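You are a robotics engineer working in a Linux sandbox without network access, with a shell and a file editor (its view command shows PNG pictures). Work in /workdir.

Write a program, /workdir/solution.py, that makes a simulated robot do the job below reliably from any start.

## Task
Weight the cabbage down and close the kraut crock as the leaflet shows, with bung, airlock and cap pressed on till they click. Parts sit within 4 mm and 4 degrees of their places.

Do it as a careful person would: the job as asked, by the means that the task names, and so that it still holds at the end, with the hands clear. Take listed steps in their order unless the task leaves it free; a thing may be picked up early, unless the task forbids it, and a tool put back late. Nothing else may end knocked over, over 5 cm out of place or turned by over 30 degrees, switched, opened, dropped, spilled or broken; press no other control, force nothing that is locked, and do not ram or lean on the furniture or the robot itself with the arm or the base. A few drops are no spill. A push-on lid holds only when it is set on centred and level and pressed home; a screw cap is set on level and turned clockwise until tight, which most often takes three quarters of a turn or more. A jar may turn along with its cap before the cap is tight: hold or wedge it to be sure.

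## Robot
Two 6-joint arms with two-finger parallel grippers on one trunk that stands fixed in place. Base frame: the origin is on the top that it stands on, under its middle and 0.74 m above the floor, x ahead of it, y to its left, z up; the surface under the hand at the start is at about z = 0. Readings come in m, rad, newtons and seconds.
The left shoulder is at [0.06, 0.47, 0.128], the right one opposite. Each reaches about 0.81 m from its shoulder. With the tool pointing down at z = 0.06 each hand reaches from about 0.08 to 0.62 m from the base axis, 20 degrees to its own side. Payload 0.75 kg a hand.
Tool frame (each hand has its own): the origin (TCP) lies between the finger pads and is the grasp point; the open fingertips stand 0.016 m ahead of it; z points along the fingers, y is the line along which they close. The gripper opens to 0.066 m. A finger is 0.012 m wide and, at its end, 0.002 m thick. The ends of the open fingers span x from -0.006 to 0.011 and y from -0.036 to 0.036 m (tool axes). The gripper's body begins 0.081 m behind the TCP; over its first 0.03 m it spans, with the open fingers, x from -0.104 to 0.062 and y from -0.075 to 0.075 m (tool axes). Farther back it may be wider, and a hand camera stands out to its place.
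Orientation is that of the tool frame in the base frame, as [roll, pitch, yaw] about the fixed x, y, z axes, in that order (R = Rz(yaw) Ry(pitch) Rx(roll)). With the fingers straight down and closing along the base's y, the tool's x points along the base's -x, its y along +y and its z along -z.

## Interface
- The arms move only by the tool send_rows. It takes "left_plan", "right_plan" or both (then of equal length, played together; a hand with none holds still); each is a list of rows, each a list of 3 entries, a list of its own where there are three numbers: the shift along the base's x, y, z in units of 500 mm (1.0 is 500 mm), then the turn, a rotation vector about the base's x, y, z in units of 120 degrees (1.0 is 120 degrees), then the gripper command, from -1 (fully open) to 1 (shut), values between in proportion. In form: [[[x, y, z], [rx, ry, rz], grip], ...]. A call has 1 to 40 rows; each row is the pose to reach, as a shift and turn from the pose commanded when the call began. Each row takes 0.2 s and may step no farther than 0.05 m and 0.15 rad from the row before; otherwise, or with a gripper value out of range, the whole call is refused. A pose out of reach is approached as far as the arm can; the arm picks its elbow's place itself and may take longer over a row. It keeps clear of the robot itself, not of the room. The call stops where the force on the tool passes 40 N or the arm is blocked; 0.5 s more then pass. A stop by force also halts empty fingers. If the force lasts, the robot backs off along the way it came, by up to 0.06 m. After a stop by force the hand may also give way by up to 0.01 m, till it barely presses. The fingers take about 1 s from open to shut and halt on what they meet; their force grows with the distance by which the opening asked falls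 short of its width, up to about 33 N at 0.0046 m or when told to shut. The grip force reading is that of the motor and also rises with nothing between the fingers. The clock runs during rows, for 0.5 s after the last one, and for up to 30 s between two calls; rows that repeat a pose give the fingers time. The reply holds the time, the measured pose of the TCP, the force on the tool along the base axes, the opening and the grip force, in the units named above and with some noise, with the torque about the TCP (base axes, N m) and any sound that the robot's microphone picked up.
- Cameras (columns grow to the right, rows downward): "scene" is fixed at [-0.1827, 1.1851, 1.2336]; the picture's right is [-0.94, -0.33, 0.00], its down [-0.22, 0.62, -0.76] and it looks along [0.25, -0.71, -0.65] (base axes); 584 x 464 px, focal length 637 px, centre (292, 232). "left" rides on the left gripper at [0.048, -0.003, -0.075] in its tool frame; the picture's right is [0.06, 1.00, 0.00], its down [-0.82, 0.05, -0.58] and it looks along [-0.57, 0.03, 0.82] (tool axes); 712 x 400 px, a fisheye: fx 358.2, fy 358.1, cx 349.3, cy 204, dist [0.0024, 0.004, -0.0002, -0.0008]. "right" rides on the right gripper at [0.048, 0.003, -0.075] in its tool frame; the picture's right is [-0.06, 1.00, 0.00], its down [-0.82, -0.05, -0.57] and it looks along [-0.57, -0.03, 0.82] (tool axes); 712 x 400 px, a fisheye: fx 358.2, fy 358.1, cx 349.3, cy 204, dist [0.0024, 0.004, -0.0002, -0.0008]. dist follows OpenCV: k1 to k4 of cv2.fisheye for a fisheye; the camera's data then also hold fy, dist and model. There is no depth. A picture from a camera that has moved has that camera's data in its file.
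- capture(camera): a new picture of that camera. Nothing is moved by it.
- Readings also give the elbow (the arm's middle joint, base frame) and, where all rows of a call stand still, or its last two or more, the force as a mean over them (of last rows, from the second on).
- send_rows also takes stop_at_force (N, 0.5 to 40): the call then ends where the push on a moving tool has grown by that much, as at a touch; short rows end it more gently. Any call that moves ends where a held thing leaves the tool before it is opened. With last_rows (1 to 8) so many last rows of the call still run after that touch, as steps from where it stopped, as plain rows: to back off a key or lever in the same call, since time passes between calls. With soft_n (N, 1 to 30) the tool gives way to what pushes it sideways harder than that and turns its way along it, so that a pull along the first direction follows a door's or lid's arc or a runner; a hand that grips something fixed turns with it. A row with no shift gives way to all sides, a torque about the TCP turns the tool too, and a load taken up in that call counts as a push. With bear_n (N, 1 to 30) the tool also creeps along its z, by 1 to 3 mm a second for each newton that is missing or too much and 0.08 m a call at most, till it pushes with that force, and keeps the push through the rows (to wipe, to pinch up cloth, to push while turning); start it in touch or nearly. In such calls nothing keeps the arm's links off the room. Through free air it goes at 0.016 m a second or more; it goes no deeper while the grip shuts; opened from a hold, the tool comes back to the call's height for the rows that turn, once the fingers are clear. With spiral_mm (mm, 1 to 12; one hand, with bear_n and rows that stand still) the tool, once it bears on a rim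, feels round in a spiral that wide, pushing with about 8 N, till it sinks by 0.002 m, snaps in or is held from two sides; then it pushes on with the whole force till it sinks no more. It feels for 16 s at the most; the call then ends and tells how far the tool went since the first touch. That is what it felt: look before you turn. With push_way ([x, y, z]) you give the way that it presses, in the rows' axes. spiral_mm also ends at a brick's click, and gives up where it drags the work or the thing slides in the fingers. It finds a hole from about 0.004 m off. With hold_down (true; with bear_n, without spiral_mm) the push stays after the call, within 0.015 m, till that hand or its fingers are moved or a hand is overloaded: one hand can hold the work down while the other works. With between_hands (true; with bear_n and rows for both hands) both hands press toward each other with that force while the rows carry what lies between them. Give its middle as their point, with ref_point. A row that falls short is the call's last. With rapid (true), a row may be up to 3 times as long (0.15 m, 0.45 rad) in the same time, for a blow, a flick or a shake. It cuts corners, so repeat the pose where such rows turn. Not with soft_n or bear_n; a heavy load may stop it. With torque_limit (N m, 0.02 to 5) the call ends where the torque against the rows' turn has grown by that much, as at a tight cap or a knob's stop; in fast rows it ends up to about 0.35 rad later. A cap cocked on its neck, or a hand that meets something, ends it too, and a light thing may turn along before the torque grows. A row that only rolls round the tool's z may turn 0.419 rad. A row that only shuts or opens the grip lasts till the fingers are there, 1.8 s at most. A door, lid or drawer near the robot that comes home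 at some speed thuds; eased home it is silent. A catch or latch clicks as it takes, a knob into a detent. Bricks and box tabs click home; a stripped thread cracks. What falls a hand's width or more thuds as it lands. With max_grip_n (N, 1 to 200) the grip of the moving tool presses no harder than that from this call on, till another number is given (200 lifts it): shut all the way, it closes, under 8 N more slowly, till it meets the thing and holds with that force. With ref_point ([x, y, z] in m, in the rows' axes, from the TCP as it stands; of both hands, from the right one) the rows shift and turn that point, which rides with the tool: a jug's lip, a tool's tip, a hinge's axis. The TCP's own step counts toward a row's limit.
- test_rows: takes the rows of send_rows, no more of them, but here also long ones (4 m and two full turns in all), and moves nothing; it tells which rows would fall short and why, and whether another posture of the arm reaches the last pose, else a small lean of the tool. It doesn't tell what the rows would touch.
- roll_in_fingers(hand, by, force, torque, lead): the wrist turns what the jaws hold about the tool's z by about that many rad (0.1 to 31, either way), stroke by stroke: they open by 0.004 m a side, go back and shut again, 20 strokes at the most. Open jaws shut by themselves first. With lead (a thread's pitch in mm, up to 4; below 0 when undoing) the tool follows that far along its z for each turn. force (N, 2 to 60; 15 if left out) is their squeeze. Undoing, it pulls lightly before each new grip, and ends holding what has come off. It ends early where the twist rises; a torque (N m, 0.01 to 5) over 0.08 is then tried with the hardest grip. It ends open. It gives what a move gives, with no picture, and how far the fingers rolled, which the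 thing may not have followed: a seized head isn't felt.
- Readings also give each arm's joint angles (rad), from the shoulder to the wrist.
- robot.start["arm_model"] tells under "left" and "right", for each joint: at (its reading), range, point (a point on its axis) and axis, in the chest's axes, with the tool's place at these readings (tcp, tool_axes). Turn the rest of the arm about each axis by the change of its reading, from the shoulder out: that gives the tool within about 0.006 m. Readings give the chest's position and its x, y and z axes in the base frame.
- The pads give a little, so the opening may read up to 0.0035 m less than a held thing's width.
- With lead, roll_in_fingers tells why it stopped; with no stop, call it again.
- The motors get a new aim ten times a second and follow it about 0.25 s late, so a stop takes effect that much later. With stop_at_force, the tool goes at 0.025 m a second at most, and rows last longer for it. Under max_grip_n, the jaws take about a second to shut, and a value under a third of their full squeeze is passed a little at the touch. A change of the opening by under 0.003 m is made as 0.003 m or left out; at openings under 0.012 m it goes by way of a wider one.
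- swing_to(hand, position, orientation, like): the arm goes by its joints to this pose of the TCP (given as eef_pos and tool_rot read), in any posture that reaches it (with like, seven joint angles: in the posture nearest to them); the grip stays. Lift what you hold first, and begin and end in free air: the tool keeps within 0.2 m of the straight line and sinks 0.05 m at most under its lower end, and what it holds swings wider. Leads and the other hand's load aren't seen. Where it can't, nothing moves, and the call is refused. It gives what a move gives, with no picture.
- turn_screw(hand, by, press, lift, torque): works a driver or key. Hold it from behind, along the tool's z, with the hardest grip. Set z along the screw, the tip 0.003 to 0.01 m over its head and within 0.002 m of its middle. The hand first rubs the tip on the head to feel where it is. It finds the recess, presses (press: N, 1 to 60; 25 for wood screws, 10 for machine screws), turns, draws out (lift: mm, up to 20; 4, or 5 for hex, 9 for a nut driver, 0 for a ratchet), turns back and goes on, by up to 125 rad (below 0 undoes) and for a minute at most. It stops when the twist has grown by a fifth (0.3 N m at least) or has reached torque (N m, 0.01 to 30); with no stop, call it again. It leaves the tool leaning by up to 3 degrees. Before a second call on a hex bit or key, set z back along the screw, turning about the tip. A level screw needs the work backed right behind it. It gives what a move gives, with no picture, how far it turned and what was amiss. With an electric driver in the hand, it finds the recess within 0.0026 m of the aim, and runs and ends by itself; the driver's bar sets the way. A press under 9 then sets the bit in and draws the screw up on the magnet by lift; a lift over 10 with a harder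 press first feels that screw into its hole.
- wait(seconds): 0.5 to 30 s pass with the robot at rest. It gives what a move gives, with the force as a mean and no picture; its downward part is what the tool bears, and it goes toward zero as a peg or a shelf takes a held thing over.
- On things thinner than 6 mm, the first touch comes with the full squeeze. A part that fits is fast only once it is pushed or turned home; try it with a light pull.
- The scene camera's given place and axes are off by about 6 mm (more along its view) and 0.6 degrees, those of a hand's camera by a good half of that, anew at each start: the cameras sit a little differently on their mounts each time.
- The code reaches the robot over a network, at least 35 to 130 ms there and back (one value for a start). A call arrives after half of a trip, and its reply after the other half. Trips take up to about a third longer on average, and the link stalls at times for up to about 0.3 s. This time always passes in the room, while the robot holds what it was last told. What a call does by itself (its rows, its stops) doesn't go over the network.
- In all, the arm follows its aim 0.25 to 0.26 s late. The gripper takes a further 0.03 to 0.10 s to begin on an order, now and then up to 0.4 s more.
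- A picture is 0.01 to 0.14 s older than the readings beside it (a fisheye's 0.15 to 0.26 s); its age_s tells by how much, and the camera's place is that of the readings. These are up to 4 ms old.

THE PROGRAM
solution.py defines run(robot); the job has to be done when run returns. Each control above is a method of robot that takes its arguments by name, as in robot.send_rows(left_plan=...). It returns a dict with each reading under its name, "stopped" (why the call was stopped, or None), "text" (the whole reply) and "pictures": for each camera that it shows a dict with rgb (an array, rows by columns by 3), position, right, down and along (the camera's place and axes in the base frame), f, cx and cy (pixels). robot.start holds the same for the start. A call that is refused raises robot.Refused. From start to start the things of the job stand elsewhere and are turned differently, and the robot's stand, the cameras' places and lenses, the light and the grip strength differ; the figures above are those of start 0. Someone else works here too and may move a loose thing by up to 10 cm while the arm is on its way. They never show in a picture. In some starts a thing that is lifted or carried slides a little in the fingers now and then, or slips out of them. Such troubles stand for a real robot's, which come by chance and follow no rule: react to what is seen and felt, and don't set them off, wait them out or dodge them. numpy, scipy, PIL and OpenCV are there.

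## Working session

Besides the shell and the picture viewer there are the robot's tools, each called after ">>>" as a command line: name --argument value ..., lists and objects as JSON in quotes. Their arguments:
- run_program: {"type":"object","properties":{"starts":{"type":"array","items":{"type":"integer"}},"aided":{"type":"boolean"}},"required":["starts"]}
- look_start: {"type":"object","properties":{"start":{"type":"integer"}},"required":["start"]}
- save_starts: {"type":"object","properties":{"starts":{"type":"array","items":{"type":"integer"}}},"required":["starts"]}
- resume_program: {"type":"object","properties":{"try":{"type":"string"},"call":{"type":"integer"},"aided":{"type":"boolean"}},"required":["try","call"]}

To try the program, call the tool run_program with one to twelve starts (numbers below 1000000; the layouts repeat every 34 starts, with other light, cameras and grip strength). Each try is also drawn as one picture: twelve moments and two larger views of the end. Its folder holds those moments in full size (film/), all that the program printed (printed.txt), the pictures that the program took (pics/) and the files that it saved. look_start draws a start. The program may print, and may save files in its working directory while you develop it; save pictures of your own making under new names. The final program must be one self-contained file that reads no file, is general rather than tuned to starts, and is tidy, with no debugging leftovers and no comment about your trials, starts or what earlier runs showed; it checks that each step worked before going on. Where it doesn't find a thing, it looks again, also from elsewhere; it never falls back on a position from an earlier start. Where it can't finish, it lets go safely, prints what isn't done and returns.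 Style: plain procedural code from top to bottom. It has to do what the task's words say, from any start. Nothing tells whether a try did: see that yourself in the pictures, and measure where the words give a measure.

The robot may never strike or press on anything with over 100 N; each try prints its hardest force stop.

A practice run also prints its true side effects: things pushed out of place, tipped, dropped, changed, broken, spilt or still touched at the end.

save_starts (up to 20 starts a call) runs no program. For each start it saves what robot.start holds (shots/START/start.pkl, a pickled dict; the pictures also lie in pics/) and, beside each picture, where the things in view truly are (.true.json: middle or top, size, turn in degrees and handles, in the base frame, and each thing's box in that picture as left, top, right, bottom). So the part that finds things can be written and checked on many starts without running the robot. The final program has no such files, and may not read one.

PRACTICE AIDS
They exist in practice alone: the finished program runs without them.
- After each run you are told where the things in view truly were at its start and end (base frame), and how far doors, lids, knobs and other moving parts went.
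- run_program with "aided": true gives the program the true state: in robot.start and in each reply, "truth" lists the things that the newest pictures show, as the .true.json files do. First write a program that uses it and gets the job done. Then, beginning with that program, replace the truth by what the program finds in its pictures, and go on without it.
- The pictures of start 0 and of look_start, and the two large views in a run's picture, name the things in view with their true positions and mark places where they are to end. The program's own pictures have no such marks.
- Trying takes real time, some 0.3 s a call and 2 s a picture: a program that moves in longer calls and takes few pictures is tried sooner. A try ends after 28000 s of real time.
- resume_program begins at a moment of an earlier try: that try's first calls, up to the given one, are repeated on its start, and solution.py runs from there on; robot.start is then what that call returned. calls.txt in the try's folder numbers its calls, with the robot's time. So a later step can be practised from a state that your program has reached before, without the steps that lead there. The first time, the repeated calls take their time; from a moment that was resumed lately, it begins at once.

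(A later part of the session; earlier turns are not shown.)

```bash
cd /workdir && cat src/10_geometry.py src/20_things.py src/30_hand.py
```

```text
from functools import cache
from types import SimpleNamespace

import cv2
import numpy as np
from scipy.linalg import block_diag
from scipy.spatial import ConvexHull
from scipy.spatial.transform import Rotation

HANDS = ("left", "right")
X, Y, Z = np.eye(3)
DEG = np.pi / 180
inv = np.linalg.inv
norm = np.linalg.norm


# ---------------------------------------------------------------- rigid motions

def turn(axis, angle=1.0):
    """Rotation matrices for the rotation vectors axis * angle."""
    vectors = np.asarray(axis, float) * np.asarray(angle, float)[..., None]
    return Rotation.from_rotvec(vectors.reshape(-1, 3)).as_matrix().reshape(vectors.shape + (3,))


def frame(rotation=np.eye(3), origin=(0, 0, 0)):
    rotation, origin = np.asarray(rotation), np.asarray(origin)
    pose = np.zeros(np.broadcast_shapes(rotation.shape[:-2], origin.shape[:-1]) + (4, 4))
    pose[..., :3, :3], pose[..., :3, 3], pose[..., 3, 3] = rotation, origin, 1
    return pose


def moved(pose, points):
    return points @ np.swapaxes(pose[..., :3, :3], -1, -2) + pose[..., None, :3, 3]


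def shifted(pose, shift):
    return frame(origin=shift) @ pose


def nudged(pose, step):
    """The pose shifted by step[:3] and turned about its own origin by step[3:]."""
    return frame(turn(step[3:]) @ pose[:3, :3], pose[:3, 3] + step[:3])


def step_to(start, goal):
    spin = Rotation.from_matrix(goal[:3, :3] @ start[:3, :3].T).as_rotvec()
    return np.r_[goal[:3, 3] - start[:3, 3], spin]


def twist(axes, point):
    """Turns a step in these axes, about this point, into one about the base frame's origin."""
    return np.block([[axes, np.cross(point, axes.T).T], [np.zeros((3, 3)), axes]])


def unit(vectors):
    return vectors / (norm(vectors, axis=-1, keepdims=True) + 1e-12)


def angle_between(a, b):
    return np.arccos(np.clip(np.sum(unit(a) * unit(b), axis=-1), -1, 1))


def spread(metres, degrees):
    """Covariance of a pose step from standard deviations of its shift and its turn."""
    return np.diag(np.r_[np.ones(3) * metres, np.ones(3) * degrees * DEG] ** 2)


# ---------------------------------------------------------------- arm kinematics

SHOULDER = {"left": frame(origin=(0.06, 0.47, 0.128)), "right": frame(origin=(0.06, -0.47, 0.128))}
UPPER_ARM, FOREARM, HAND_LENGTH = np.array([0.05955, 0, 0.3]), 0.3, 0.1997
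# The wrist stays bent one way, well away from its straight posture.
JOINT_LOW = np.array([-1.9, -1.2, 0.28, -2.6, 0.40, -2.9])
JOINT_HIGH = np.array([1.9, 1.15, 2.85, 2.6, 2.10, 2.9])


def chain(base, joints):
    """Tool pose, joint axes and points on these axes, for one or many sets of joint angles."""
    q = np.moveaxis(np.asarray(joints), -1, 0)
    waist = base[:3, :3] @ turn(Z, q[0])
    forearm = waist @ turn(Y, q[1] + q[2])
    rolled = forearm @ turn(Z, q[3])
    tool = rolled @ turn(Y, q[4]) @ turn(Z, q[5])
    elbow = base[:3, 3] + waist @ turn(Y, q[1]) @ UPPER_ARM
    wrist = elbow + FOREARM * forearm[..., 2]
    shoulder = np.broadcast_to(base[:3, 3], elbow.shape)
    axes = [waist[..., 2], waist[..., 1], waist[..., 1], forearm[..., 2], rolled[..., 1], tool[..., 2]]
    points = [shoulder, shoulder, elbow, wrist, wrist, wrist]
    return frame(tool, wrist + HAND_LENGTH * tool[..., 2]), np.stack(axes, -2), np.stack(points, -2)


def solve_chain(base, pose):
    """Joint angles for tool poses; a pose out of reach gives a straight elbow."""
    pose = inv(base) @ pose
    wrist = pose[..., :3, 3] - HAND_LENGTH * pose[..., :3, 2]
    waist = np.arctan2(wrist[..., 1], wrist[..., 0])
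    reach, upper = norm(wrist, axis=-1), norm(UPPER_ARM)
    bend = np.arccos(np.clip((reach ** 2 - upper ** 2 - FOREARM ** 2) / (2 * upper * FOREARM), -1, 1))
    offset = np.arctan2(UPPER_ARM[0], UPPER_ARM[2])
    shoulder = (np.arccos(wrist[..., 2] / reach) - offset
                - np.arctan2(FOREARM * np.sin(bend), upper + FOREARM * np.cos(bend)))
    rest = turn(Y, -shoulder - bend - offset) @ turn(Z, -waist) @ pose[..., :3, :3]
    return np.stack([waist, shoulder, bend + offset, np.arctan2(rest[..., 1, 2], rest[..., 0, 2]),
                     np.arccos(np.clip(rest[..., 2, 2], -1, 1)),
                     np.arctan2(rest[..., 2, 1], -rest[..., 2, 0])], -1)


def joint_room(joints):
    """Angle left to the nearest joint limit; negative beyond it."""
    room = np.minimum(joints - JOINT_LOW, JOINT_HIGH - joints)
    return np.minimum(room.min(-1), joints[..., 2] - JOINT_LOW[2] - 0.12)


# ---------------------------------------------------------------- solids

def tube(inner, outer, low, high):
    return np.array([inner, outer, low, high])


def hull(points):
    """A convex solid as the planes that bound it."""
    return np.unique(ConvexHull(points).equations.round(6), axis=0)


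def corners(xs, ys, zs):
    return np.array([(x, y, z) for x in xs for y in ys for z in zs])


def distance_to(solid, points):
    """Signed distance of points from a tube or a hull."""
    if solid.ndim == 2:
        return (points @ solid[:, :3].T + solid[:, 3]).max(-1)
    inner, outer, low, high = solid
    radius = np.hypot(points[..., 0], points[..., 1])
    across = np.maximum(radius - outer, inner - radius) if inner else radius - outer
    along = np.maximum(low - points[..., 2], points[..., 2] - high)
    return np.minimum(np.maximum(across, along), 0) + np.hypot(np.maximum(across, 0), np.maximum(along, 0))


def hides(solid, points, eye, margin):
    """Which sight lines from the points to the eye pass through the solid, grown by margin."""
    rays = eye - points + 1e-12
    if solid.ndim == 2:
        rate = rays @ solid[:, :3].T
        meet = (margin - points @ solid[:, :3].T - solid[:, 3]) / rate
        enter, leave = np.where(rate < 0, meet, 0).max(1), np.where(rate > 0, meet, 1).min(1)
        return np.maximum(enter, 0) < np.minimum(leave, 1)
    inner, outer, low, high = solid
    a = np.sum(rays[:, :2] ** 2, 1)
    nearest = -np.sum(rays[:, :2] * points[:, :2], 1) / a
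    miss = np.sum(points[:, :2] ** 2, 1) - a * nearest ** 2
    half, bore = (np.sqrt(np.maximum(max(r, 0) ** 2 - miss, 0) / a)
                  for r in (outer + margin, inner and inner - margin))
    ends = (np.array([[low - margin], [high + margin]]) - points[:, 2]) / rays[:, 2]
    enter = np.maximum(np.maximum(ends.min(0), nearest - half), 0)
    leave = np.minimum(np.minimum(ends.max(0), nearest + half), 1)
    return (enter < leave) & ((enter < nearest - bore) | (leave > nearest + bore))


# ---------------------------------------------------------------- edges: rows of point and tangent

def arc(radius, height, count, centre=(0, 0), start=0, end=2 * np.pi):
    a = start + (end - start) * (np.arange(count) + 0.5) / count
    return np.stack([centre[0] + radius * np.cos(a), centre[1] + radius * np.sin(a), 0 * a + height,
                     -np.sin(a), np.cos(a), 0 * a], 1)


def line(start, end, count):
    start, end = np.array(start, float), np.array(end, float)
    points = start + (end - start) * (np.arange(count)[:, None] + 0.5) / count
    return np.hstack([points, np.tile(unit(end - start), (count, 1))])


def outline(points, count):
    return np.vstack([line(a, b, count) for a, b in zip(points, np.roll(points, -1, axis=0))])


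def flanks(radius, low, high, eye):
    """The two straight edges of an upright cylinder's silhouette."""
    facing = np.arctan2(eye[1], eye[0])
    half = np.arccos(min(radius / np.hypot(eye[0], eye[1]), 1))
    count = int(np.clip((high - low) / 0.0025, 3, 14))
    sides = [radius * np.array([np.cos(a), np.sin(a), 0]) for a in (facing - half, facing + half)]
    return np.vstack([line(side + low * Z, side + high * Z, count) for side in sides])


def horizon(radius, height, eye):
    """The silhouette of a ball."""
    way = eye - height * Z
    ring = arc(radius * np.sqrt(max(1 - radius ** 2 / (way @ way), 0)), radius ** 2 / norm(way), int(14 + 800 * radius))
    rotation = turn(unit(np.cross(Z, way)), angle_between(Z, way))
    return np.hstack([ring[:, :3] @ rotation.T + height * Z, ring[:, 3:] @ rotation.T])


# ---------------------------------------------------------------- what the things look like

def shape(solids, rings=(), cylinders=(), edges=(), balls=(), size=0):
    """Solids give occlusion and clearance; rings, edges and the silhouettes of cylinders and balls show in a picture."""
    edges = np.vstack([np.zeros((0, 6)), *(arc(radius, height, int(14 + 800 * radius)) for radius, height in rings), *edges])
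    return SimpleNamespace(solids=solids, edges=edges, cylinders=cylinders, balls=balls, skin=edges[::3, :3],
                           extent=norm(edges[:, :3], axis=1).max(initial=size))


def box(half_x, half_y, low, high):
    return hull(corners((-half_x, half_x), (-half_y, half_y), (low, high)))


def box_edges(half_x, half_y, low, high):
    top = corners((-half_x, half_x), (-half_y, half_y), (high,))[[0, 1, 3, 2]]
    bottom = top - (high - low) * Z
    return [outline(top, 12), outline(bottom, 12)] + [line(a, b, int(200 * (high - low)) + 1) for a, b in zip(bottom, top)]


def leaflet_shape():
    board = np.array([(-0.21, -0.0965, 0.002), (0.21, -0.0965, 0.002), (0.21, 0.038, 0.265), (-0.21, 0.038, 0.265)])
    return shape([hull(np.vstack([board, board + 0.01 * Y]))], edges=[outline(board, 30)])


def follower_shape():
    holes = [arc(0.0023, 0.007, 6, radius * turn(Z, k * 2 * np.pi / count)[:2, 0])
             for count, radius in ((12, 0.044), (6, 0.025)) for k in range(count)]
    return shape([tube(0, 0.058, 0, 0.007), tube(0, 0.0078, 0, 0.043)],
                 [(0.0573, 0.0072), (0.058, 0.0006), (0.006, 0.043)], [(0.0078, 0.010, 0.039)], holes)


def weight_shape():
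    edges = [outline([(-0.0172, 0.0279, 0.0327), (0.0172, 0.0279, 0.0327),
                      (0.0172, 0.039, 0.0327), (-0.0172, 0.039, 0.0327)], 6)]
    for z in (0.0014, 0.0179):
        edges += [arc(0.0573, z, 36, start=0.045, end=np.pi - 0.045), arc(0.0109, z, 8, start=0.24, end=np.pi - 0.24)]
        edges += [line((side * 0.0109, 0.0026, z), (side * 0.0572, 0.0026, z), 10) for side in (1, -1)]
    rim = 0.0573 * turn(Z, np.linspace(0.045, np.pi - 0.045, 19))[..., 0]
    return shape([hull(np.vstack([rim, rim + 0.0179 * Z])), hull(corners((-0.0172, 0.0172), (0.0279, 0.039), (0, 0.0327)))],
                 edges=edges)


def fingers_shape(width):
    edges = []
    for side in (1, -1):
        near, far, back, outer, outer_back = (
            (x, side * (width / 2 + y), z) for x, y, z in ((0.0095, 0, 0.0161), (-0.0016, 0, 0.0163), (-0.016, 0.0034, -0.03),
                                                           (0.0108, 0.0053, 0.0056), (0.0162, 0.0154, -0.02)))
        edges += [line(near, far, 8)[1:-1], line(far, back, 16)[1:], line(outer, outer_back, 16)[1:]]
    return shape([], edges=edges)


SHAPES = {
    "crock": shape([tube(0, 0.0702, 0.003, 0.0667), tube(0.0625, 0.0702, 0.003, 0.1218),
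                    tube(0.0625, 0.078, 0.1158, 0.1218), tube(0.075, 0.078, 0.1158, 0.1315)],
                   [(0.078, 0.131), (0.075, 0.1317), (0.0625, 0.1218), (0.0625, 0.0667), (0.0779, 0.1158)]
                   + [(0.0702, z) for z in (0.0215, 0.025, 0.0953, 0.0988)], [(0.0702, 0.01, 0.11)]),
    "follower": follower_shape(),
    "weight": weight_shape(),
    "gasket": shape([tube(0.0632, 0.0725, 0, 0.0038)], [(r, z) for r in (0.0632, 0.0725) for z in (0, 0.0038)]),
    "lid": shape([tube(0.0121, 0.0718, 0.0063, 0.0126), tube(0.0121, 0.0205, 0.002, 0.0365)],
                 [(0.072, 0.0126), (0.0718, 0.0063), (0.0206, 0.036), (0.0141, 0.0365), (0.0121, 0.0073)],
                 [(0.0205, 0.017, 0.033)]),
    "bung": shape([tube(0.0067, 0.0159, 0.014, 0.0278), tube(0.0067, 0.0117, 0, 0.0278)],
                  [(0.0159, 0.0278), (0.0159, 0.014), (0.0067, 0.0278), (0.0104, 0)],
                  [(0.0159, 0.015, 0.027), (0.0117, 0.004, 0.012)]),
    "airlock": shape([tube(0, 0.0175, 0.027, 0.082), tube(0, 0.0046, 0.002, 0.082)],
                     [(0.0175, 0.082), (0.0177, 0.027), (0.0035, 0), (0.0175, 0.0512), (0.0175, 0.0531)],
                     [(0.0175, 0.03, 0.08), (0.0046, 0.006, 0.024)]),
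    "float": shape([tube(0, 0.0109, 0, 0.0328)], [(0.0105, 0.0327), (0.0109, 0)], [(0.0109, 0.002, 0.03)]),
    "cap": shape([tube(0, 0.0209, 0, 0.012)], [(0.021, 0.012), (0.0209, 0)], [(0.0209, 0.002, 0.01)]),
    "block": shape([box(0.06, 0.03, 0, 0.03)], edges=box_edges(0.06, 0.03, 0, 0.03)),
    "rest": shape([box(0.08, 0.0435, 0, 0.005), box(0.08, 0.039, 0, 0.0158)], edges=box_edges(0.08, 0.0435, 0, 0.005)[:2]
                  + [line((-0.078, y, 0.0158), (0.078, y, 0.0158), 14) for y in (-0.038, -0.032, 0.032, 0.038)]),
    "salt box": shape([box(0.065, 0.055, 0, 0.11), box(0.069, 0.059, 0.102, 0.11)],
                      edges=box_edges(0.065, 0.055, 0, 0.102)[1:] + box_edges(0.069, 0.059, 0.102, 0.11)[:2]),
    "tamper": shape([tube(0, 0.04, 0, 0.08), tube(0, 0.0155, 0, 0.25), tube(0, 0.02, 0.215, 0.25)], [(0.04, 0.002)],
                    [(0.04, 0.005, 0.04), (0.04, 0.04, 0.065), (0.0158, 0.1, 0.15), (0.0158, 0.15, 0.205)],
                    balls=[(0.022, 0.231)], size=0.253),
    "cabbage": shape([hull(0.07 * Z + (0.079, 0.079, 0.07) * Rotation.create_group("I").apply(unit(X + 0.3 * Y + 0.1 * Z)))],
                     balls=[(0.0725, 0.068)], size=0.14),
    "leaflet": leaflet_shape(),
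    "trunk": shape([tube(0, 0.05, 0, 0.12), hull(np.vstack([corners((-0.03, 0.03), (-0.03, 0.03), (0.1,)),
                                                            corners((-0.2, -0.1), (-0.03, 0.03), (0.6,))]))], [(0.2, 0.6)]),
    "arm base": shape([tube(0, 0.115, 0, 0.025), tube(0, 0.09, 0, 0.15)], [(0.09, 0.15)]),
}

# Parts that are open at their foot: the radius of the wall, and their length.
CUPS = {"float": (0.0098, 0.0327), "cap": (0.0197, 0.012)}

# Where a part is pinched: its width there, the points in its frame (best first), and how far up the pads these may lie.
HOLDS = {"follower": (0.0156, [(0, 0, 0.030)], (0.012,)),
         "weight": (0.012, [(0, 0.0335, 0.027)], (0.006, 0.004)),
         "gasket": (0.0093, [(0, 0.0678, 0.0035)], (0.0055, 0.0025, 0.0018, 0.001)),
         "lid": (0.041, [(0, 0, 0.027)], (0.010, 0.006)),
         "bung": (0.032, [(0, 0, 0.022), (0, 0, 0.018)], (0.006, 0.004)),
         "airlock": (0.035, [(0, 0, z) for z in (0.055, 0.046, 0.038, 0.064, 0.073)], (0.011, 0.007)),
         "float": (0.022, [(0, 0, 0.028)], (0.005,)),
         "cap": (0.042, [(0, 0, 0.008)], (0.005, 0.003))}


# ---------------------------------------------------------------- the robot's own shape

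OPEN = 0.066
MOUNT = {"left": frame(turn((-0.49023, -0.46170, 1.45984)), (0.04822, -0.00281, -0.07504)),
         "right": frame(turn((-0.46881, -0.49813, 1.57469)), (0.04797, 0.00305, -0.07359))}
# Sections of a finger from its tip back: z, least and greatest x, inner and outer face.
FINGER = np.array([[0.0163, -0.0016, 0.0095, 0.0000, 0.0020],
                   [0.0110, -0.0034, 0.0104, 0.0004, 0.0039],
                   [0.0056, -0.0053, 0.0113, 0.0008, 0.0058],
                   [-0.0050, -0.0090, 0.0135, 0.0016, 0.0105],
                   [-0.0125, -0.0115, 0.0152, 0.0022, 0.0137],
                   [-0.0200, -0.0140, 0.0170, 0.0027, 0.0170],
                   [-0.0350, -0.0195, 0.0250, 0.0038, 0.0235],
                   [-0.0500, -0.0270, 0.0320, 0.0050, 0.0270],
                   [-0.0700, -0.0240, 0.0240, 0.0060, 0.0270]])
# Balls (x, y, z, radius) that cover the rail, the two camera housings and the wrist.
PALM = np.array([(0, y, -0.088, 0.024) for y in np.linspace(-0.06, 0.06, 7)]
                + [(0.048, 0, -0.078, 0.015), (0.03, 0, -0.085, 0.012), (-0.055, 0, -0.122, 0.018),
                   (-0.092, -0.01, -0.11, 0.029), (-0.092, 0.01, -0.11, 0.029),
                   (-0.01, 0, -0.125, 0.036), (-0.005, 0, -0.16, 0.04), (0, 0, -0.2, 0.042)])


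def finger_corners(width, side):
    return np.array([(x, side * (width / 2 + y), z)
                     for z, *section in FINGER for x in section[:2] for y in section[2:]])


@cache
def finger_solids(width):
    return [hull(finger_corners(width, side)) for side in (1, -1)]


def arm_balls(hand, joints):
    """Centres and radii of balls that cover the arm and the hand, without the fingers."""
    tool, _, points = chain(base(hand), joints)
    shoulder, elbow, wrist = (points[..., [k], :] for k in (1, 2, 3))
    along = np.linspace(0.15, 1, 6)[:, None]
    centres = [moved(tool, PALM[:, :3]), shoulder + (elbow - shoulder) * along, wrist + (elbow - wrist) * along]
    return np.concatenate(centres, -2), np.r_[PALM[:, 3], [0.04] * 12]


def other(hand):
    return HANDS[1 - HANDS.index(hand)]


# ---------------------------------------------------------------- what is known, and how well
# The arms' joint offsets, the cameras' mounts and the things' poses are unknowns of one
# least-squares problem, which takes in every sighting of a thing in a hand's picture.

world = SimpleNamespace()


def unknown(prior, **more):
    """Six more unknowns with this prior covariance."""
    first = len(world.covariance)
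    world.covariance = block_diag(world.covariance, prior)
    world.unknowns.append(SimpleNamespace(value=np.zeros(6), weight=inv(prior), slot=slice(first, first + 6), **more))
    return world.unknowns[-1]


def site(anchor, prior, holder=None):
    """An uncertain pose near the anchor, in the base frame or in the holder's tool frame."""
    return unknown(prior, anchor=anchor, holder=holder)


def local_error(read):
    """What the joint offsets leave unexplained near one posture."""
    return unknown(np.diag(np.square([0.0005, 0.0006, 0.0006, 0.0015, 0.0015, 0.0015])), near=read)


def begin(robot):
    vars(world).update(robot=robot, arms={}, things={}, sightings=[], unknowns=[], covariance=np.zeros((0, 0)),
                       headroom=0.25, clicks=0, lost={}, placed=[])
    for hand in HANDS:
        world.arms[hand] = SimpleNamespace(
            offsets=unknown(np.diag((np.array([0.7, 0.7, 0.7, 2.5, 2.5, 2.5]) * DEG) ** 2)),
            base=site(SHOULDER[hand], spread(0.004, 0.7)), mount=site(MOUNT[hand], spread(0.0025, 0.25), hand),
            local=local_error(np.zeros(6)), opening=OPEN, load=None, mishaps=np.zeros((0, 6)))
        add_thing(hand + " arm's base", "arm base", frame(origin=SHOULDER[hand][:3, 3] * (1, 1, 0)))
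    add_thing("trunk", "trunk", frame())
    take_readings(robot.start)


def take_readings(reply):
    world.clicks += any(sound in str(reply.get("heard")) for sound in ("snap", "click"))
    for hand, arm in world.arms.items():
        rotation = Rotation.from_euler("xyz", reply[hand + "_tool_rot"]).as_matrix()
        arm.read = solve_chain(SHOULDER[hand], frame(rotation, reply[hand + "_eef_pos"]))
        arm.width, arm.squeeze = reply[hand + "_width"], reply[hand + "_grasp_force"]
        arm.force = np.array(reply[hand + "_contact_force"])


def add_thing(name, kind, pose, prior=spread(0.01, 5)):
    world.things[name] = SimpleNamespace(name=name, kind=kind, shape=SHAPES[kind], site=site(pose, prior))
    return world.things[name]


def resite(thing, pose, prior):
    """Start afresh on where a thing stands; what earlier sightings taught about the arms is kept."""
    thing.site = site(pose, prior)


def joints(hand, arms=None):
    """The true joint angles: the readings corrected by the calibration."""
    arm = (arms or world.arms)[hand]
    return arm.read + arm.offsets.value + arm.local.value


def own_pose(place):
    return nudged(place.anchor, place.value)


def base(hand):
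    return own_pose(world.arms[hand].base)


def tool_at(hand, posture):
    return chain(base(hand), posture)[0]


def joints_for(hand, pose):
    return solve_chain(base(hand), pose)


def tool(hand):
    return tool_at(hand, joints(hand))


def pose_of(thing):
    return (tool(thing.site.holder) if thing.site.holder else np.eye(4)) @ own_pose(thing.site)


def locate(place, arms):
    """A site's pose in the base frame, and how it moves with each unknown."""
    slopes, parent = np.zeros((6, len(world.covariance))), np.eye(4)
    if place.holder:
        arm = arms[place.holder]
        parent, axes, points = chain(base(place.holder), joints(place.holder, arms))
        slopes[:, arm.base.slot] = twist(np.eye(3), points[0])
        slopes[:, arm.offsets.slot] = slopes[:, arm.local.slot] = np.hstack([np.cross(points, axes), axes]).T
    pose = parent @ own_pose(place)
    slopes[:, place.slot] = twist(parent[:3, :3], pose[:3, 3])
    return pose, slopes


def seen_from(hand, place, arms):
    """A site's pose in a camera's frame, and how it moves with each unknown."""
    camera, camera_slopes = locate(arms[hand].mount, arms)
    pose, slopes = locate(place, arms)
    return inv(camera) @ pose, inv(twist(camera[:3, :3], pose[:3, 3])) @ (slopes - camera_slopes)


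def residual(sighting):
    """By how many standard deviations a sighting differs from what is known, and the slopes of that."""
    pose, slopes = seen_from(sighting.hand, sighting.site, sighting.arms)
    return sighting.target - sighting.root @ step_to(sighting.pose, pose), sighting.root @ slopes


def correct(step):
    for block in world.unknowns:
        block.value = block.value + step[block.slot]


def take_in(sighting):
    """One Kalman step for a new sighting."""
    miss, slopes = residual(sighting)
    gain = world.covariance @ slopes.T @ inv(slopes @ world.covariance @ slopes.T + np.eye(6))
    world.covariance = world.covariance - gain @ (slopes @ world.covariance)
    world.sightings.append(sighting)
    correct(gain @ miss)


def calibrate():
    """A Gauss-Newton step on all unknowns; sightings that disagree with the rest lose their weight."""
    if world.sightings:
        misses, slopes = map(np.array, zip(*map(residual, world.sightings)))
        trust = 1 / np.sqrt(1 + np.sum(misses ** 2, 1, keepdims=True) / 16)
        misses, slopes = np.concatenate(trust * misses), np.concatenate(trust[..., None] * slopes)
        prior = block_diag(*(block.weight for block in world.unknowns))
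        world.covariance = inv(prior + slopes.T @ slopes)
        correct(world.covariance @ (slopes.T @ misses - prior @ np.concatenate([block.value for block in world.unknowns])))
```

```bash
cd /workdir && cat src/35_vision.py
```

```text
# ---------------------------------------------------------------- pictures

DICE = np.random.default_rng(0)


def arms_now():
    return {hand: SimpleNamespace(**vars(arm)) for hand, arm in world.arms.items()}


def develop(hand, shot):
    """A picture with its edge maps and with the state of both arms."""
    for arm in world.arms.values():
        if np.abs(arm.read - arm.local.near).max() > 0.15:
            arm.local = local_error(arm.read)
    image = cv2.GaussianBlur(shot["rgb"].astype(np.float32), (0, 0), 0.7)
    image += 0.6 * (image - image.mean(2, keepdims=True))
    across, down = (cv2.Sobel(image, -1, *order, scale=0.125) for order in ((1, 0), (0, 1)))
    xx, xy, yy = (np.sum(a * b, 2) for a, b in ((across, across), (across, down), (down, down)))
    steep = [np.sqrt(np.abs(xx * c * c + 2 * xy * c * s + yy * s * s))
             for c, s in turn(Z, np.arange(8) * np.pi / 8)[:, :2, 0].astype(np.float32)]
    clear = [np.maximum(steep[k] - steep[k - 4], 0) for k in range(8)]
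    edginess = np.array([255 * cv2.GaussianBlur(edge / (edge + 10), (0, 0), 1) for edge in clear]).astype(np.uint8)
    return SimpleNamespace(hand=hand, rgb=shot["rgb"], image=image, edginess=edginess, dist=shot["dist"],
                           focal=np.array([shot["f"], shot["fy"]]), centre=np.array([shot["cx"], shot["cy"]]),
                           arms=arms_now())


def look(hand):
    return develop(hand, world.robot.capture(camera=hand)["pictures"][hand])


def camera_of(picture):
    return locate(picture.arms[picture.hand].mount, picture.arms)[0]


def project(picture, points):
    """Pixels of points in the camera's frame."""
    radius = np.hypot(points[..., 0], points[..., 1]) + 1e-12
    angle = np.arctan2(radius, points[..., 2])
    bent = angle * np.polyval([*picture.dist[::-1], 1], angle ** 2)
    return points[..., :2] * (bent / radius)[..., None] * picture.focal + picture.centre


def rays_of(picture, pixels):
    """Sight lines of pixels in the camera's frame."""
    offset = (pixels - picture.centre) / picture.focal
    angle = bent = norm(offset, axis=-1, keepdims=True)
    for _ in range(3):
        angle = bent / np.polyval([*picture.dist[::-1], 1], angle ** 2)
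    return np.concatenate([unit(offset) * np.sin(angle), np.cos(angle)], -1)


def sample(image, pixels):
    flat = pixels.reshape(len(pixels), -1, 2).astype(np.float32)
    values = cv2.remap(image, flat[..., 0], flat[..., 1], cv2.INTER_LINEAR, borderMode=cv2.BORDER_REPLICATE)
    return values.reshape(pixels.shape[:-1] + image.shape[2:])


def in_view(picture, points, apart_from=None):
    """Which points (camera's frame) lie in the picture, hidden neither by the robot nor by another opaque thing."""
    pixels = project(picture, points)
    free = np.all((pixels > 3) & (pixels < np.array(picture.rgb.shape[1::-1]) - 4), 1)
    camera = camera_of(picture)
    points, eye = moved(camera, points), camera[:3, 3]
    ways, ranges = unit(points - eye), norm(points - eye, axis=1)

    def passing(centre, radius):
        along = np.clip(ways @ (centre - eye), 0, ranges)
        return free & (along * (along - 2 * ways @ (centre - eye)) + np.sum((centre - eye) ** 2) < radius ** 2)

    bodies = [(tool_at(hand, joints(hand, picture.arms)), finger_solids(round(arm.width, 3)), 0.1, 0.002)
              for hand, arm in picture.arms.items() if apart_from is None or apart_from.kind != "fingers"]
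    bodies += [(pose_of(thing), thing.shape.solids, thing.shape.extent + 0.01, 0.001)
               for thing in world.things.values() if thing is not apart_from and thing.kind != "airlock"]
    for pose, solids, extent, margin in bodies:
        near = passing(pose[:3, 3], extent)
        local = moved(inv(pose), np.vstack([points[near], eye]))
        for solid in solids if near.any() else ():
            if distance_to(solid, local[-1]) > margin:
                free[near] &= ~hides(solid, local[:-1], local[-1], margin)
    for centre, radius in zip(*arm_balls(other(picture.hand), joints(other(picture.hand), picture.arms))):
        free &= ~passing(centre, radius)
    return free


# ---------------------------------------------------------------- fitting a shape's edges to a picture

def facing_edges(form, pose):
    """The edges that a shape shows at this pose in the camera's frame."""
    eye = inv(pose)[:3, 3]
    edges = np.vstack([form.edges] + [flanks(*cylinder, eye) for cylinder in form.cylinders])
    for solid in form.solids:
        edges = edges[~hides(solid, edges[:, :3], eye, -0.0005)]
    return np.vstack([edges] + [horizon(*ball, eye) for ball in form.balls])


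def drawn(picture, edges, pose):
    """Pixels and normals of edge points, and how far these shift along the normals with a step of the pose."""
    points = moved(pose, edges[:, :3])
    pixels = project(picture, points)
    rates = (project(picture, points[:, None] + 1e-6 * np.eye(3)) - pixels[:, None]) / 1e-6
    tangents = unit(np.einsum("nk,nkp->np", edges[:, 3:] @ pose[:3, :3].T, rates))
    normals = tangents[:, ::-1] * (1, -1)
    rates = np.einsum("nkp,np->nk", rates, normals)
    return pixels, normals, np.hstack([rates, np.cross(points - pose[:3, 3], rates)])


def find_edges(picture, pixels, normals, reach):
    """Distance along each normal to the likeliest edge of the picture, and a weight for its clearness."""
    steps = np.arange(-reach - 1, reach + 1.1, 0.5)
    probes = pixels[:, None] + normals[:, None] * steps[:, None]
    aside = normals[:, None, ::-1] * (1, -1)
    before, on, after = (sample(picture.image, probes + k * aside) for k in (-1, 0, 1))
    profile = (before + on + after) / 3
    steep = norm(profile[:, 2:] - profile[:, :-2], axis=2)
    clear = np.maximum(steep - norm(after - before, axis=2)[:, 1:-1] / 2, 0)[:, 1:-1]
    peaks = (steep[:, 1:-1] >= steep[:, 2:]) & (steep[:, 1:-1] > steep[:, :-2])
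    best = np.argmax(peaks * np.sqrt(clear) * np.exp(-(steps[2:-2] / reach) ** 2), 1)
    each = np.arange(len(pixels))
    a, b, c = (steep[each, best + k] for k in range(3))
    strength = (peaks * clear)[each, best]
    return (steps[2:-2][best] + np.clip(0.25 * (a - c) / np.minimum(a - 2 * b + c, -1e-6), -0.3, 0.3),
            strength ** 2 / (strength ** 2 + 7 ** 2))


def likely_poses(picture, edges, expected, covariance):
    """The poses within the uncertainty at which most edges agree, the best one first."""
    pixels, _, slopes = drawn(picture, edges, expected)
    middle = edges[:, :3].mean(0, keepdims=True)
    point = moved(expected, middle)
    centre = project(picture, point)[0]
    rates = (project(picture, point + 1e-6 * np.eye(3)) - centre).T / 1e-6
    rates = np.hstack([rates, np.cross(point - expected[:3, 3], rates)])
    scatter = rates @ covariance @ rates.T
    gain = covariance @ rates.T @ inv(scatter)
    reach = int(min(3.5 * np.sqrt(np.linalg.eigvalsh(scatter)[-1]) + 3, 150))
    shifts = np.stack(np.meshgrid(*[np.arange(-reach, reach + 1)] * 2), -1)
    penalty = 0.004 * np.sum(shifts @ inv(scatter + np.eye(2)) * shifts, -1, dtype=np.float32)

    def placed(step, shift):
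        for _ in range(3):
            step = step + gain @ (centre + shift - project(picture, moved(nudged(expected, step), middle))[0])
        return nudged(expected, step)

    # Shifts across the picture are searched in full; size and turn are sampled.
    rest = covariance - gain @ rates @ covariance
    count = int(min(3 * np.mean(np.sum(slopes @ rest * slopes, 1)), 40))
    edginess, scored = np.pad(picture.edginess, ((0, 0), (reach, reach), (reach, reach))), []
    for step in [np.zeros(6), *DICE.multivariate_normal(np.zeros(6), 1.5 * rest, count, check_valid="ignore")]:
        pixels, normals, _ = drawn(picture, edges, placed(step, 0))
        pixels = np.clip(np.round(pixels).astype(int), 0, np.array(picture.rgb.shape[1::-1]) - 1)
        ways = np.round(np.arctan2(normals[:, 1], normals[:, 0]) * 8 / np.pi).astype(int) % 8
        patches = [edginess[way, v:v + 2 * reach + 1, u:u + 2 * reach + 1] for (u, v), way in zip(pixels, ways)]
        score = np.mean(patches, 0, dtype=np.float32) / 255 - penalty
        scored.append((score.max(), placed(step, shifts.reshape(-1, 2)[score.argmax()])))
    return [pose for _, pose in sorted(scored, key=lambda pair: -pair[0])]


def shown_edges(picture, thing, pose):
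    """The thing's edges that the picture should show, and their share of all that face the camera."""
    facing = facing_edges(thing.shape, pose)
    edges = facing[in_view(picture, moved(pose, facing[:, :3]), thing)]
    return edges, len(edges) / max(len(facing), 1) * (len(edges) > 12)


def refine(picture, thing, pose, expected, covariance):
    """Draw a pose onto the picture's edges; gives a sighting."""
    weight = inv(covariance)
    for reach in (4, 3, 2, 1.5, 1.5):
        if reach in (4, 2):
            edges, share = shown_edges(picture, thing, pose)
            if share < 0.15:
                return None
        pixels, normals, slopes = drawn(picture, edges, pose)
        gaps, clearness = find_edges(picture, pixels, normals, reach)
        step = np.zeros(6)
        for width in reach * np.array([1, 0.6, 0.4, 0.3]):
            trust = clearness / (1 + ((gaps - slopes @ step) / width) ** 2) / (0.4 * reach) ** 2
            step = np.linalg.solve(weight + slopes.T * trust @ slopes,
                                   slopes.T @ (trust * gaps) - weight @ step_to(expected, pose))
        start, pose = pose, nudged(pose, step)
    # Blur and glare make things look a little larger or smaller, and rounded edges move with the light.
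    size = norm(pixels - pixels.mean(0), axis=1).mean()
    depth = np.r_[pose[:3, 3] * 0.2 / size, 0, 0, 0]
    rows = np.linalg.qr(np.sqrt(trust)[:, None] * np.column_stack([slopes, gaps]), mode="r")[:6]
    blur = rows[:, :6] @ (np.outer(depth, depth) + spread(0.00015, 10 / size)) @ rows[:, :6].T
    rows = np.linalg.solve(np.linalg.cholesky(np.eye(6) + blur), rows)
    surprise = step_to(expected, pose)
    return SimpleNamespace(hand=picture.hand, arms=picture.arms, site=thing.site, pose=start,
                           root=rows[:, :6], target=rows[:, 6], found=pose, pixels=pixels, share=share,
                           quality=np.mean(clearness * np.exp(-((gaps - slopes @ step) / 0.9) ** 2)),
                           surprise=surprise @ weight @ surprise)


def fit(picture, thing, expected, covariance):
    """The best fit of a thing near its expected pose; None if too little of it is in view."""
    edges, share = shown_edges(picture, thing, expected)
    if share < 0.15:
        return None
    fits = [refine(picture, thing, pose, expected, covariance)
            for pose in likely_poses(picture, edges, expected, covariance)[:3]]
    return max(filter(None, fits), key=lambda sighting: sighting.quality, default=None)


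def sight(picture, thing):
    """Fit a thing where the present knowledge expects it."""
    expected, slopes = seen_from(picture.hand, thing.site, picture.arms)
    return fit(picture, thing, expected, slopes @ world.covariance @ slopes.T + spread(0.0005, 0.5))


def accept(sighting):
    """Take a convincing sighting into the calibration."""
    good = sighting is not None and sighting.quality > 0.33 and sighting.surprise < 40
    if good:
        take_in(sighting)
    return good


def rehearse(thing, pictures):
    """How well the thing at its present site fits each picture, and where; what is known stays as it was."""
    kept, covariance, values = len(world.sightings), world.covariance, [block.value for block in world.unknowns]
    sightings = (sight(picture, thing) for picture in pictures)
    qualities = np.array([sighting.quality if accept(sighting) else 0.2 for sighting in sightings])
    pose, world.sightings, world.covariance = own_pose(thing.site), world.sightings[:kept], covariance
    for block, value in zip(world.unknowns, values):
        block.value = value
    return qualities, pose


def observe(hand, *wanted):
    """Take a picture and fit the wanted things and other parts near by; gives those that were seen."""
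    picture = look(hand)
    eye = camera_of(picture)[:3, 3]
    others = [thing for thing in world.things.values() if thing.kind in ("crock", *HOLDS)
              and not any(thing is first for first in wanted) and norm(pose_of(thing)[:3, 3] - eye) < 0.4]
    seen = []
    for thing in [*wanted, *others]:
        sighting = sight(picture, thing)
        if sighting and sighting.share > (0.15 if any(thing is first for first in wanted) else 0.5) and accept(sighting):
            seen.append(thing.name)
    calibrate()
    return seen
```

```bash
cd /workdir && cat src/40_motion.py
```

```text
# ---------------------------------------------------------------- clearance

def room_around(points, radii=0, skip=()):
    """Distance of balls from the table, from its surroundings and from every thing that is not in a hand."""
    room = np.minimum(points - (-0.2, -0.69, 0), (0.74, 0.72, 1) - points).min(-1)
    for thing in world.things.values():
        if not thing.site.holder and not any(thing is skipped for skipped in skip):
            pose = pose_of(thing)
            local = (points - pose[:3, 3]) @ pose[:3, :3]
            near = np.sum(local ** 2, -1) < (thing.shape.extent + 0.09) ** 2
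            for solid in thing.shape.solids:
                room[near] = np.minimum(room[near], distance_to(solid, local[near]))
    return room - radii


def finger_points(width):
    return np.vstack([finger_corners(width, 1), finger_corners(width, -1)])


def arm_room(hand, postures, skip=()):
    """Room around the arm and the palm: from things, and from its own upper arm and base."""
    centres, radii = arm_balls(hand, postures)
    palm, upper_arm = centres[..., :len(PALM), :], centres[..., None, len(PALM):len(PALM) + 6, :]
    own = np.minimum(norm(palm[..., None, :] - upper_arm, axis=-1).min(-1) - 0.04,
                     distance_to(tube(0, 0.113, -0.13, 0.045), palm - SHOULDER[hand][:3, 3])) - PALM[:, 3]
    outer = np.r_[:len(PALM), len(PALM) + 3:len(radii)]
    return np.minimum(room_around(centres[..., outer, :], radii[outer], skip).min(-1), own.min(-1))


def load_points(hand):
    load = world.arms[hand].load
    return moved(own_pose(load.site), load.shape.skin) if load else np.zeros((1, 3))


def room_between_arms(hand, postures, other_posture):
    def balls(side, posture):
        centres, radii = arm_balls(side, posture)
        ends = np.vstack([corners((0,), (-0.03, 0.03), (0, -0.04)), load_points(side)[::4]])
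        return (np.concatenate([centres, moved(tool_at(side, posture), ends)], -2),
                np.r_[radii, 0.02, 0.032, 0.02, 0.032, [0.01] * (len(ends) - 4)])

    (mine, radii), (theirs, their_radii) = balls(hand, postures), balls(other(hand), other_posture)
    return (norm(mine[..., None, :] - theirs, axis=-1) - radii[:, None] - their_radii).min((-1, -2))


def rooms(hand, postures, avoid=()):
    """Per posture, the room around the arm, the fingers and the load, from the other arm, and over things not yet found."""
    tools = tool_at(hand, postures)
    fingers, load, palm = (moved(tools, points) for points in (finger_points(world.arms[hand].width), load_points(hand), PALM[:, :3]))
    between = np.min([room_between_arms(hand, postures, posture) for posture in avoid or [joints(other(hand))]], 0)
    heights = np.concatenate([fingers[..., 2], load[..., 2], palm[..., 2] - PALM[:, 3]], -1)
    return np.stack([arm_room(hand, postures), room_around(fingers).min(-1), room_around(load).min(-1),
                     between - 0.02, heights.min(-1) - world.headroom], -1)


# ---------------------------------------------------------------- moving

# Per joint: the lag that friction causes, the sag per metre of lever, and the give per newton metre.
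PLAY = np.array([0.0025, 0.008, 0.004, 0.0015, 0.0025, 0.001])
SAG = np.array([0, 0.04, 0.025, 0.085, 0.04, 0])
GIVE = np.array([0, 0.0022, 0.0022, 0.01, 0.006, 0])
REST = np.array([0, -0.45, 1.5, 0, 1.9, 0])


class Trouble(Exception):
    """A step that did not work out."""


def lever(hand, read, along):
    """How far a point on the tool's axis rises with each joint."""
    tool_pose, axes, points = chain(SHOULDER[hand], read)
    return np.cross(axes, tool_pose[:3, 3] + along * tool_pose[:3, 2] - points)[:, 2]


def send(hand, aims, **options):
    """Play joint aims, one to a row; gives the last reply."""
    arm, aims = world.arms[hand], list(aims)
    while aims:
        start, rows = chain(SHOULDER[hand], arm.aim)[0], []
        while aims and len(rows) < 40 and (not rows or norm(rows[-1][1]) < 1.3):
            arm.aim = aims.pop(0)
            step = step_to(start, chain(SHOULDER[hand], arm.aim)[0])
            rows.append([(step[:3] / 0.5).tolist(), (step[3:] / (120 * DEG)).tolist(), 1 - 2 * arm.opening / OPEN])
        reply = world.robot.send_rows(**{hand + "_plan": rows}, **options)
        take_readings(reply)
        if reply["stopped"] or "out of reach" in reply["text"]:
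            resume(hand)
            raise Trouble(f"the {hand} arm was stopped: {reply['stopped'] or 'out of reach'}")
    return reply


def resume(hand):
    """Command the arm to where it stands, so that its aim is known again."""
    arm = world.arms[hand]
    arm.aim, arm.lead, arm.bias = arm.read + SAG * lever(hand, arm.read, -0.1), np.zeros(6), np.zeros(6)
    pose = chain(SHOULDER[hand], arm.aim)[0]
    take_readings(world.robot.swing_to(hand=hand, position=pose[:3, 3].tolist(),
                                       orientation=Rotation.from_matrix(pose[:3, :3]).as_euler("xyz").tolist()))


def follow(hand, postures, push=None):
    """Move through true postures, aiming beyond them by what sag, friction and a downward push take."""
    arm, aims, start = world.arms[hand], [], joints(hand)
    error, lead, last = start - arm.read, arm.lead, start
    for posture in postures:
        lead = lead + (np.sign(posture - last) * PLAY - lead) * np.minimum(np.abs(posture - last) / 0.004, 1)
        offset = SAG * lever(hand, posture - error, -0.1) - (push or 0) * GIVE * lever(hand, posture - error, 0.01)
        aims.append(posture - error + offset + lead + arm.bias)
        last = posture
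    reply = send(hand, aims + aims[-1:])
    if push is None:
        # A joint that moved lags by its friction; what else is off goes into the bias.
        lag = arm.aim - arm.read - offset - arm.bias
        held = np.abs(joints(hand) - start) < 0.003
        lead = np.where(held, np.clip(lag, -PLAY, PLAY), lead)
        arm.bias = np.clip(arm.bias + 0.35 * (lag - lead), -0.015, 0.015)
    arm.lead = lead
    return reply


def eased(count):
    share = np.arange(1, count + 1)[:, None] / count
    return share ** 2 * (3 - 2 * share)


def row_count(steps, pace):
    return int(1.5 * max(norm(steps[..., :3], axis=-1).max() / pace, norm(steps[..., 3:], axis=-1).max() / 0.125)) + 1


def glide(hand, goal, pace=0.012, push=None):
    """Move the tool in a straight line; pace is in metres a row."""
    start = tool(hand)
    step = step_to(start, goal)
    postures = joints_for(hand, np.array([nudged(start, part) for part in step * eased(row_count(step, pace))]))
    if joint_room(postures).min() < min(joint_room(joints(hand)), 0) - 0.1:
        raise Trouble(f"the {hand} arm can't go straight there")
    return follow(hand, postures, push)


def settle(hand, goal, tolerance=0.001):
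    """Bring the tool to rest at the goal."""
    for _ in range(5):
        miss = step_to(tool(hand), goal)
        if norm(miss[:3] * (1, 1, 0.5)) < tolerance and norm(miss[3:]) < 12 * tolerance:
            break
        glide(hand, goal)


def leg_is_free(hand, start, end, tight_ends=(0, -1)):
    """A joint move is free if it keeps a good distance, or near a tight end at least that end's."""
    count = int(np.abs((end - start) * (0.6, 0.6, 0.5, 0.25, 0.25, 0.12)).sum() / 0.012) + 3
    postures = np.linspace(start, end, count)
    room, tips = rooms(hand, postures), tool_at(hand, postures)[:, :3, 3]
    needed = [room[k] - 0.003 + 0.15 * norm(tips - tips[k], axis=1)[:, None] for k in tight_ends]
    return bool(np.all(room > np.minimum(np.min(needed, 0), 0.025)))


def exits(hand, posture):
    """Postures one free leg away: upward, back along the fingers, or with the arm drawn in."""
    pose = tool_at(hand, posture)
    inward = unit((base(hand)[:3, 3] - pose[:3, 3]) * (1, 1, 0))
    shifts = [up * Z + back * inward for up in (0.04, 0.1, 0.17, 0.25) for back in (0, 0.06, 0.13, -0.06)]
    shifts += [up * Z - back * pose[:3, 2] for up in (0, 0.03) for back in (0.02, 0.05)] + [0.02 * Z]
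    found = [joints_for(hand, shifted(pose, shift)) for shift in shifts]
    found += [posture + (0, -a, b, 0, 0, 0) for a in (0.2, 0.45, 0.7) for b in (-0.3, 0, 0.3)]
    return [q for q in found if joint_room(q) > -0.05 and leg_is_free(hand, posture, q, tight_ends=(0,))]


def route(hand, goal):
    """Corners of a free joint path to the goal, grown from both ends toward the open; None if there is none."""
    head, tail = [joints(hand)], [goal]
    if leg_is_free(hand, head[0], goal):
        return head + tail
    for _ in range(3):
        firsts, lasts = [head[-1]] + exits(hand, head[-1]), [tail[0]] + exits(hand, tail[0])
        for a, b in sorted(((a, b) for a in firsts for b in lasts),
                           key=lambda pair: norm(np.diff([head[-1], *pair, tail[0]], axis=0)[:, :3], axis=1).sum()):
            if leg_is_free(hand, a, b):
                path = head + [a, b] + tail
                return [q for k, q in enumerate(path) if k == 0 or norm(q - path[k - 1]) > 1e-6]
        head.append(firsts[np.minimum(rooms(hand, np.array(firsts)), 0.15).sum(1).argmax()])
        tail.insert(0, lasts[np.minimum(rooms(hand, np.array(lasts)), 0.15).sum(1).argmax()])
    return None


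def sweep(hand, path):
    """Move along a joint path, easing in and out at each corner."""
    postures = []
    for start, end in zip(path, path[1:]):
        poses = tool_at(hand, np.linspace(start, end, 9))
        steps = np.array([step_to(a, b) for a, b in zip(poses, poses[1:])]) * 8
        postures += list(start + (end - start) * eased(row_count(steps, 0.025 if world.arms[hand].load else 0.038)))
    return follow(hand, postures + postures[-1:])


def is_at_rest(hand):
    return np.abs(joints(hand) - REST).max() < 0.1


def travel(hand, goal):
    """Move to a posture; if need be, the other arm makes way."""
    path = route(hand, goal)
    if not path and not is_at_rest(other(hand)):
        retreat = route(other(hand), REST)
        if retreat:
            sweep(other(hand), retreat)
            path = route(hand, goal)
    if not path:
        raise Trouble(f"the {hand} arm finds no free way")
    sweep(hand, path)


def rest(hand):
    if not is_at_rest(hand):
        travel(hand, REST)


def grip(hand, opening, **options):
    """Set the fingers' opening and give them time to get there."""
    arm = world.arms[hand]
    arm.opening = opening
    return send(hand, [arm.aim] * 4, **options)
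```

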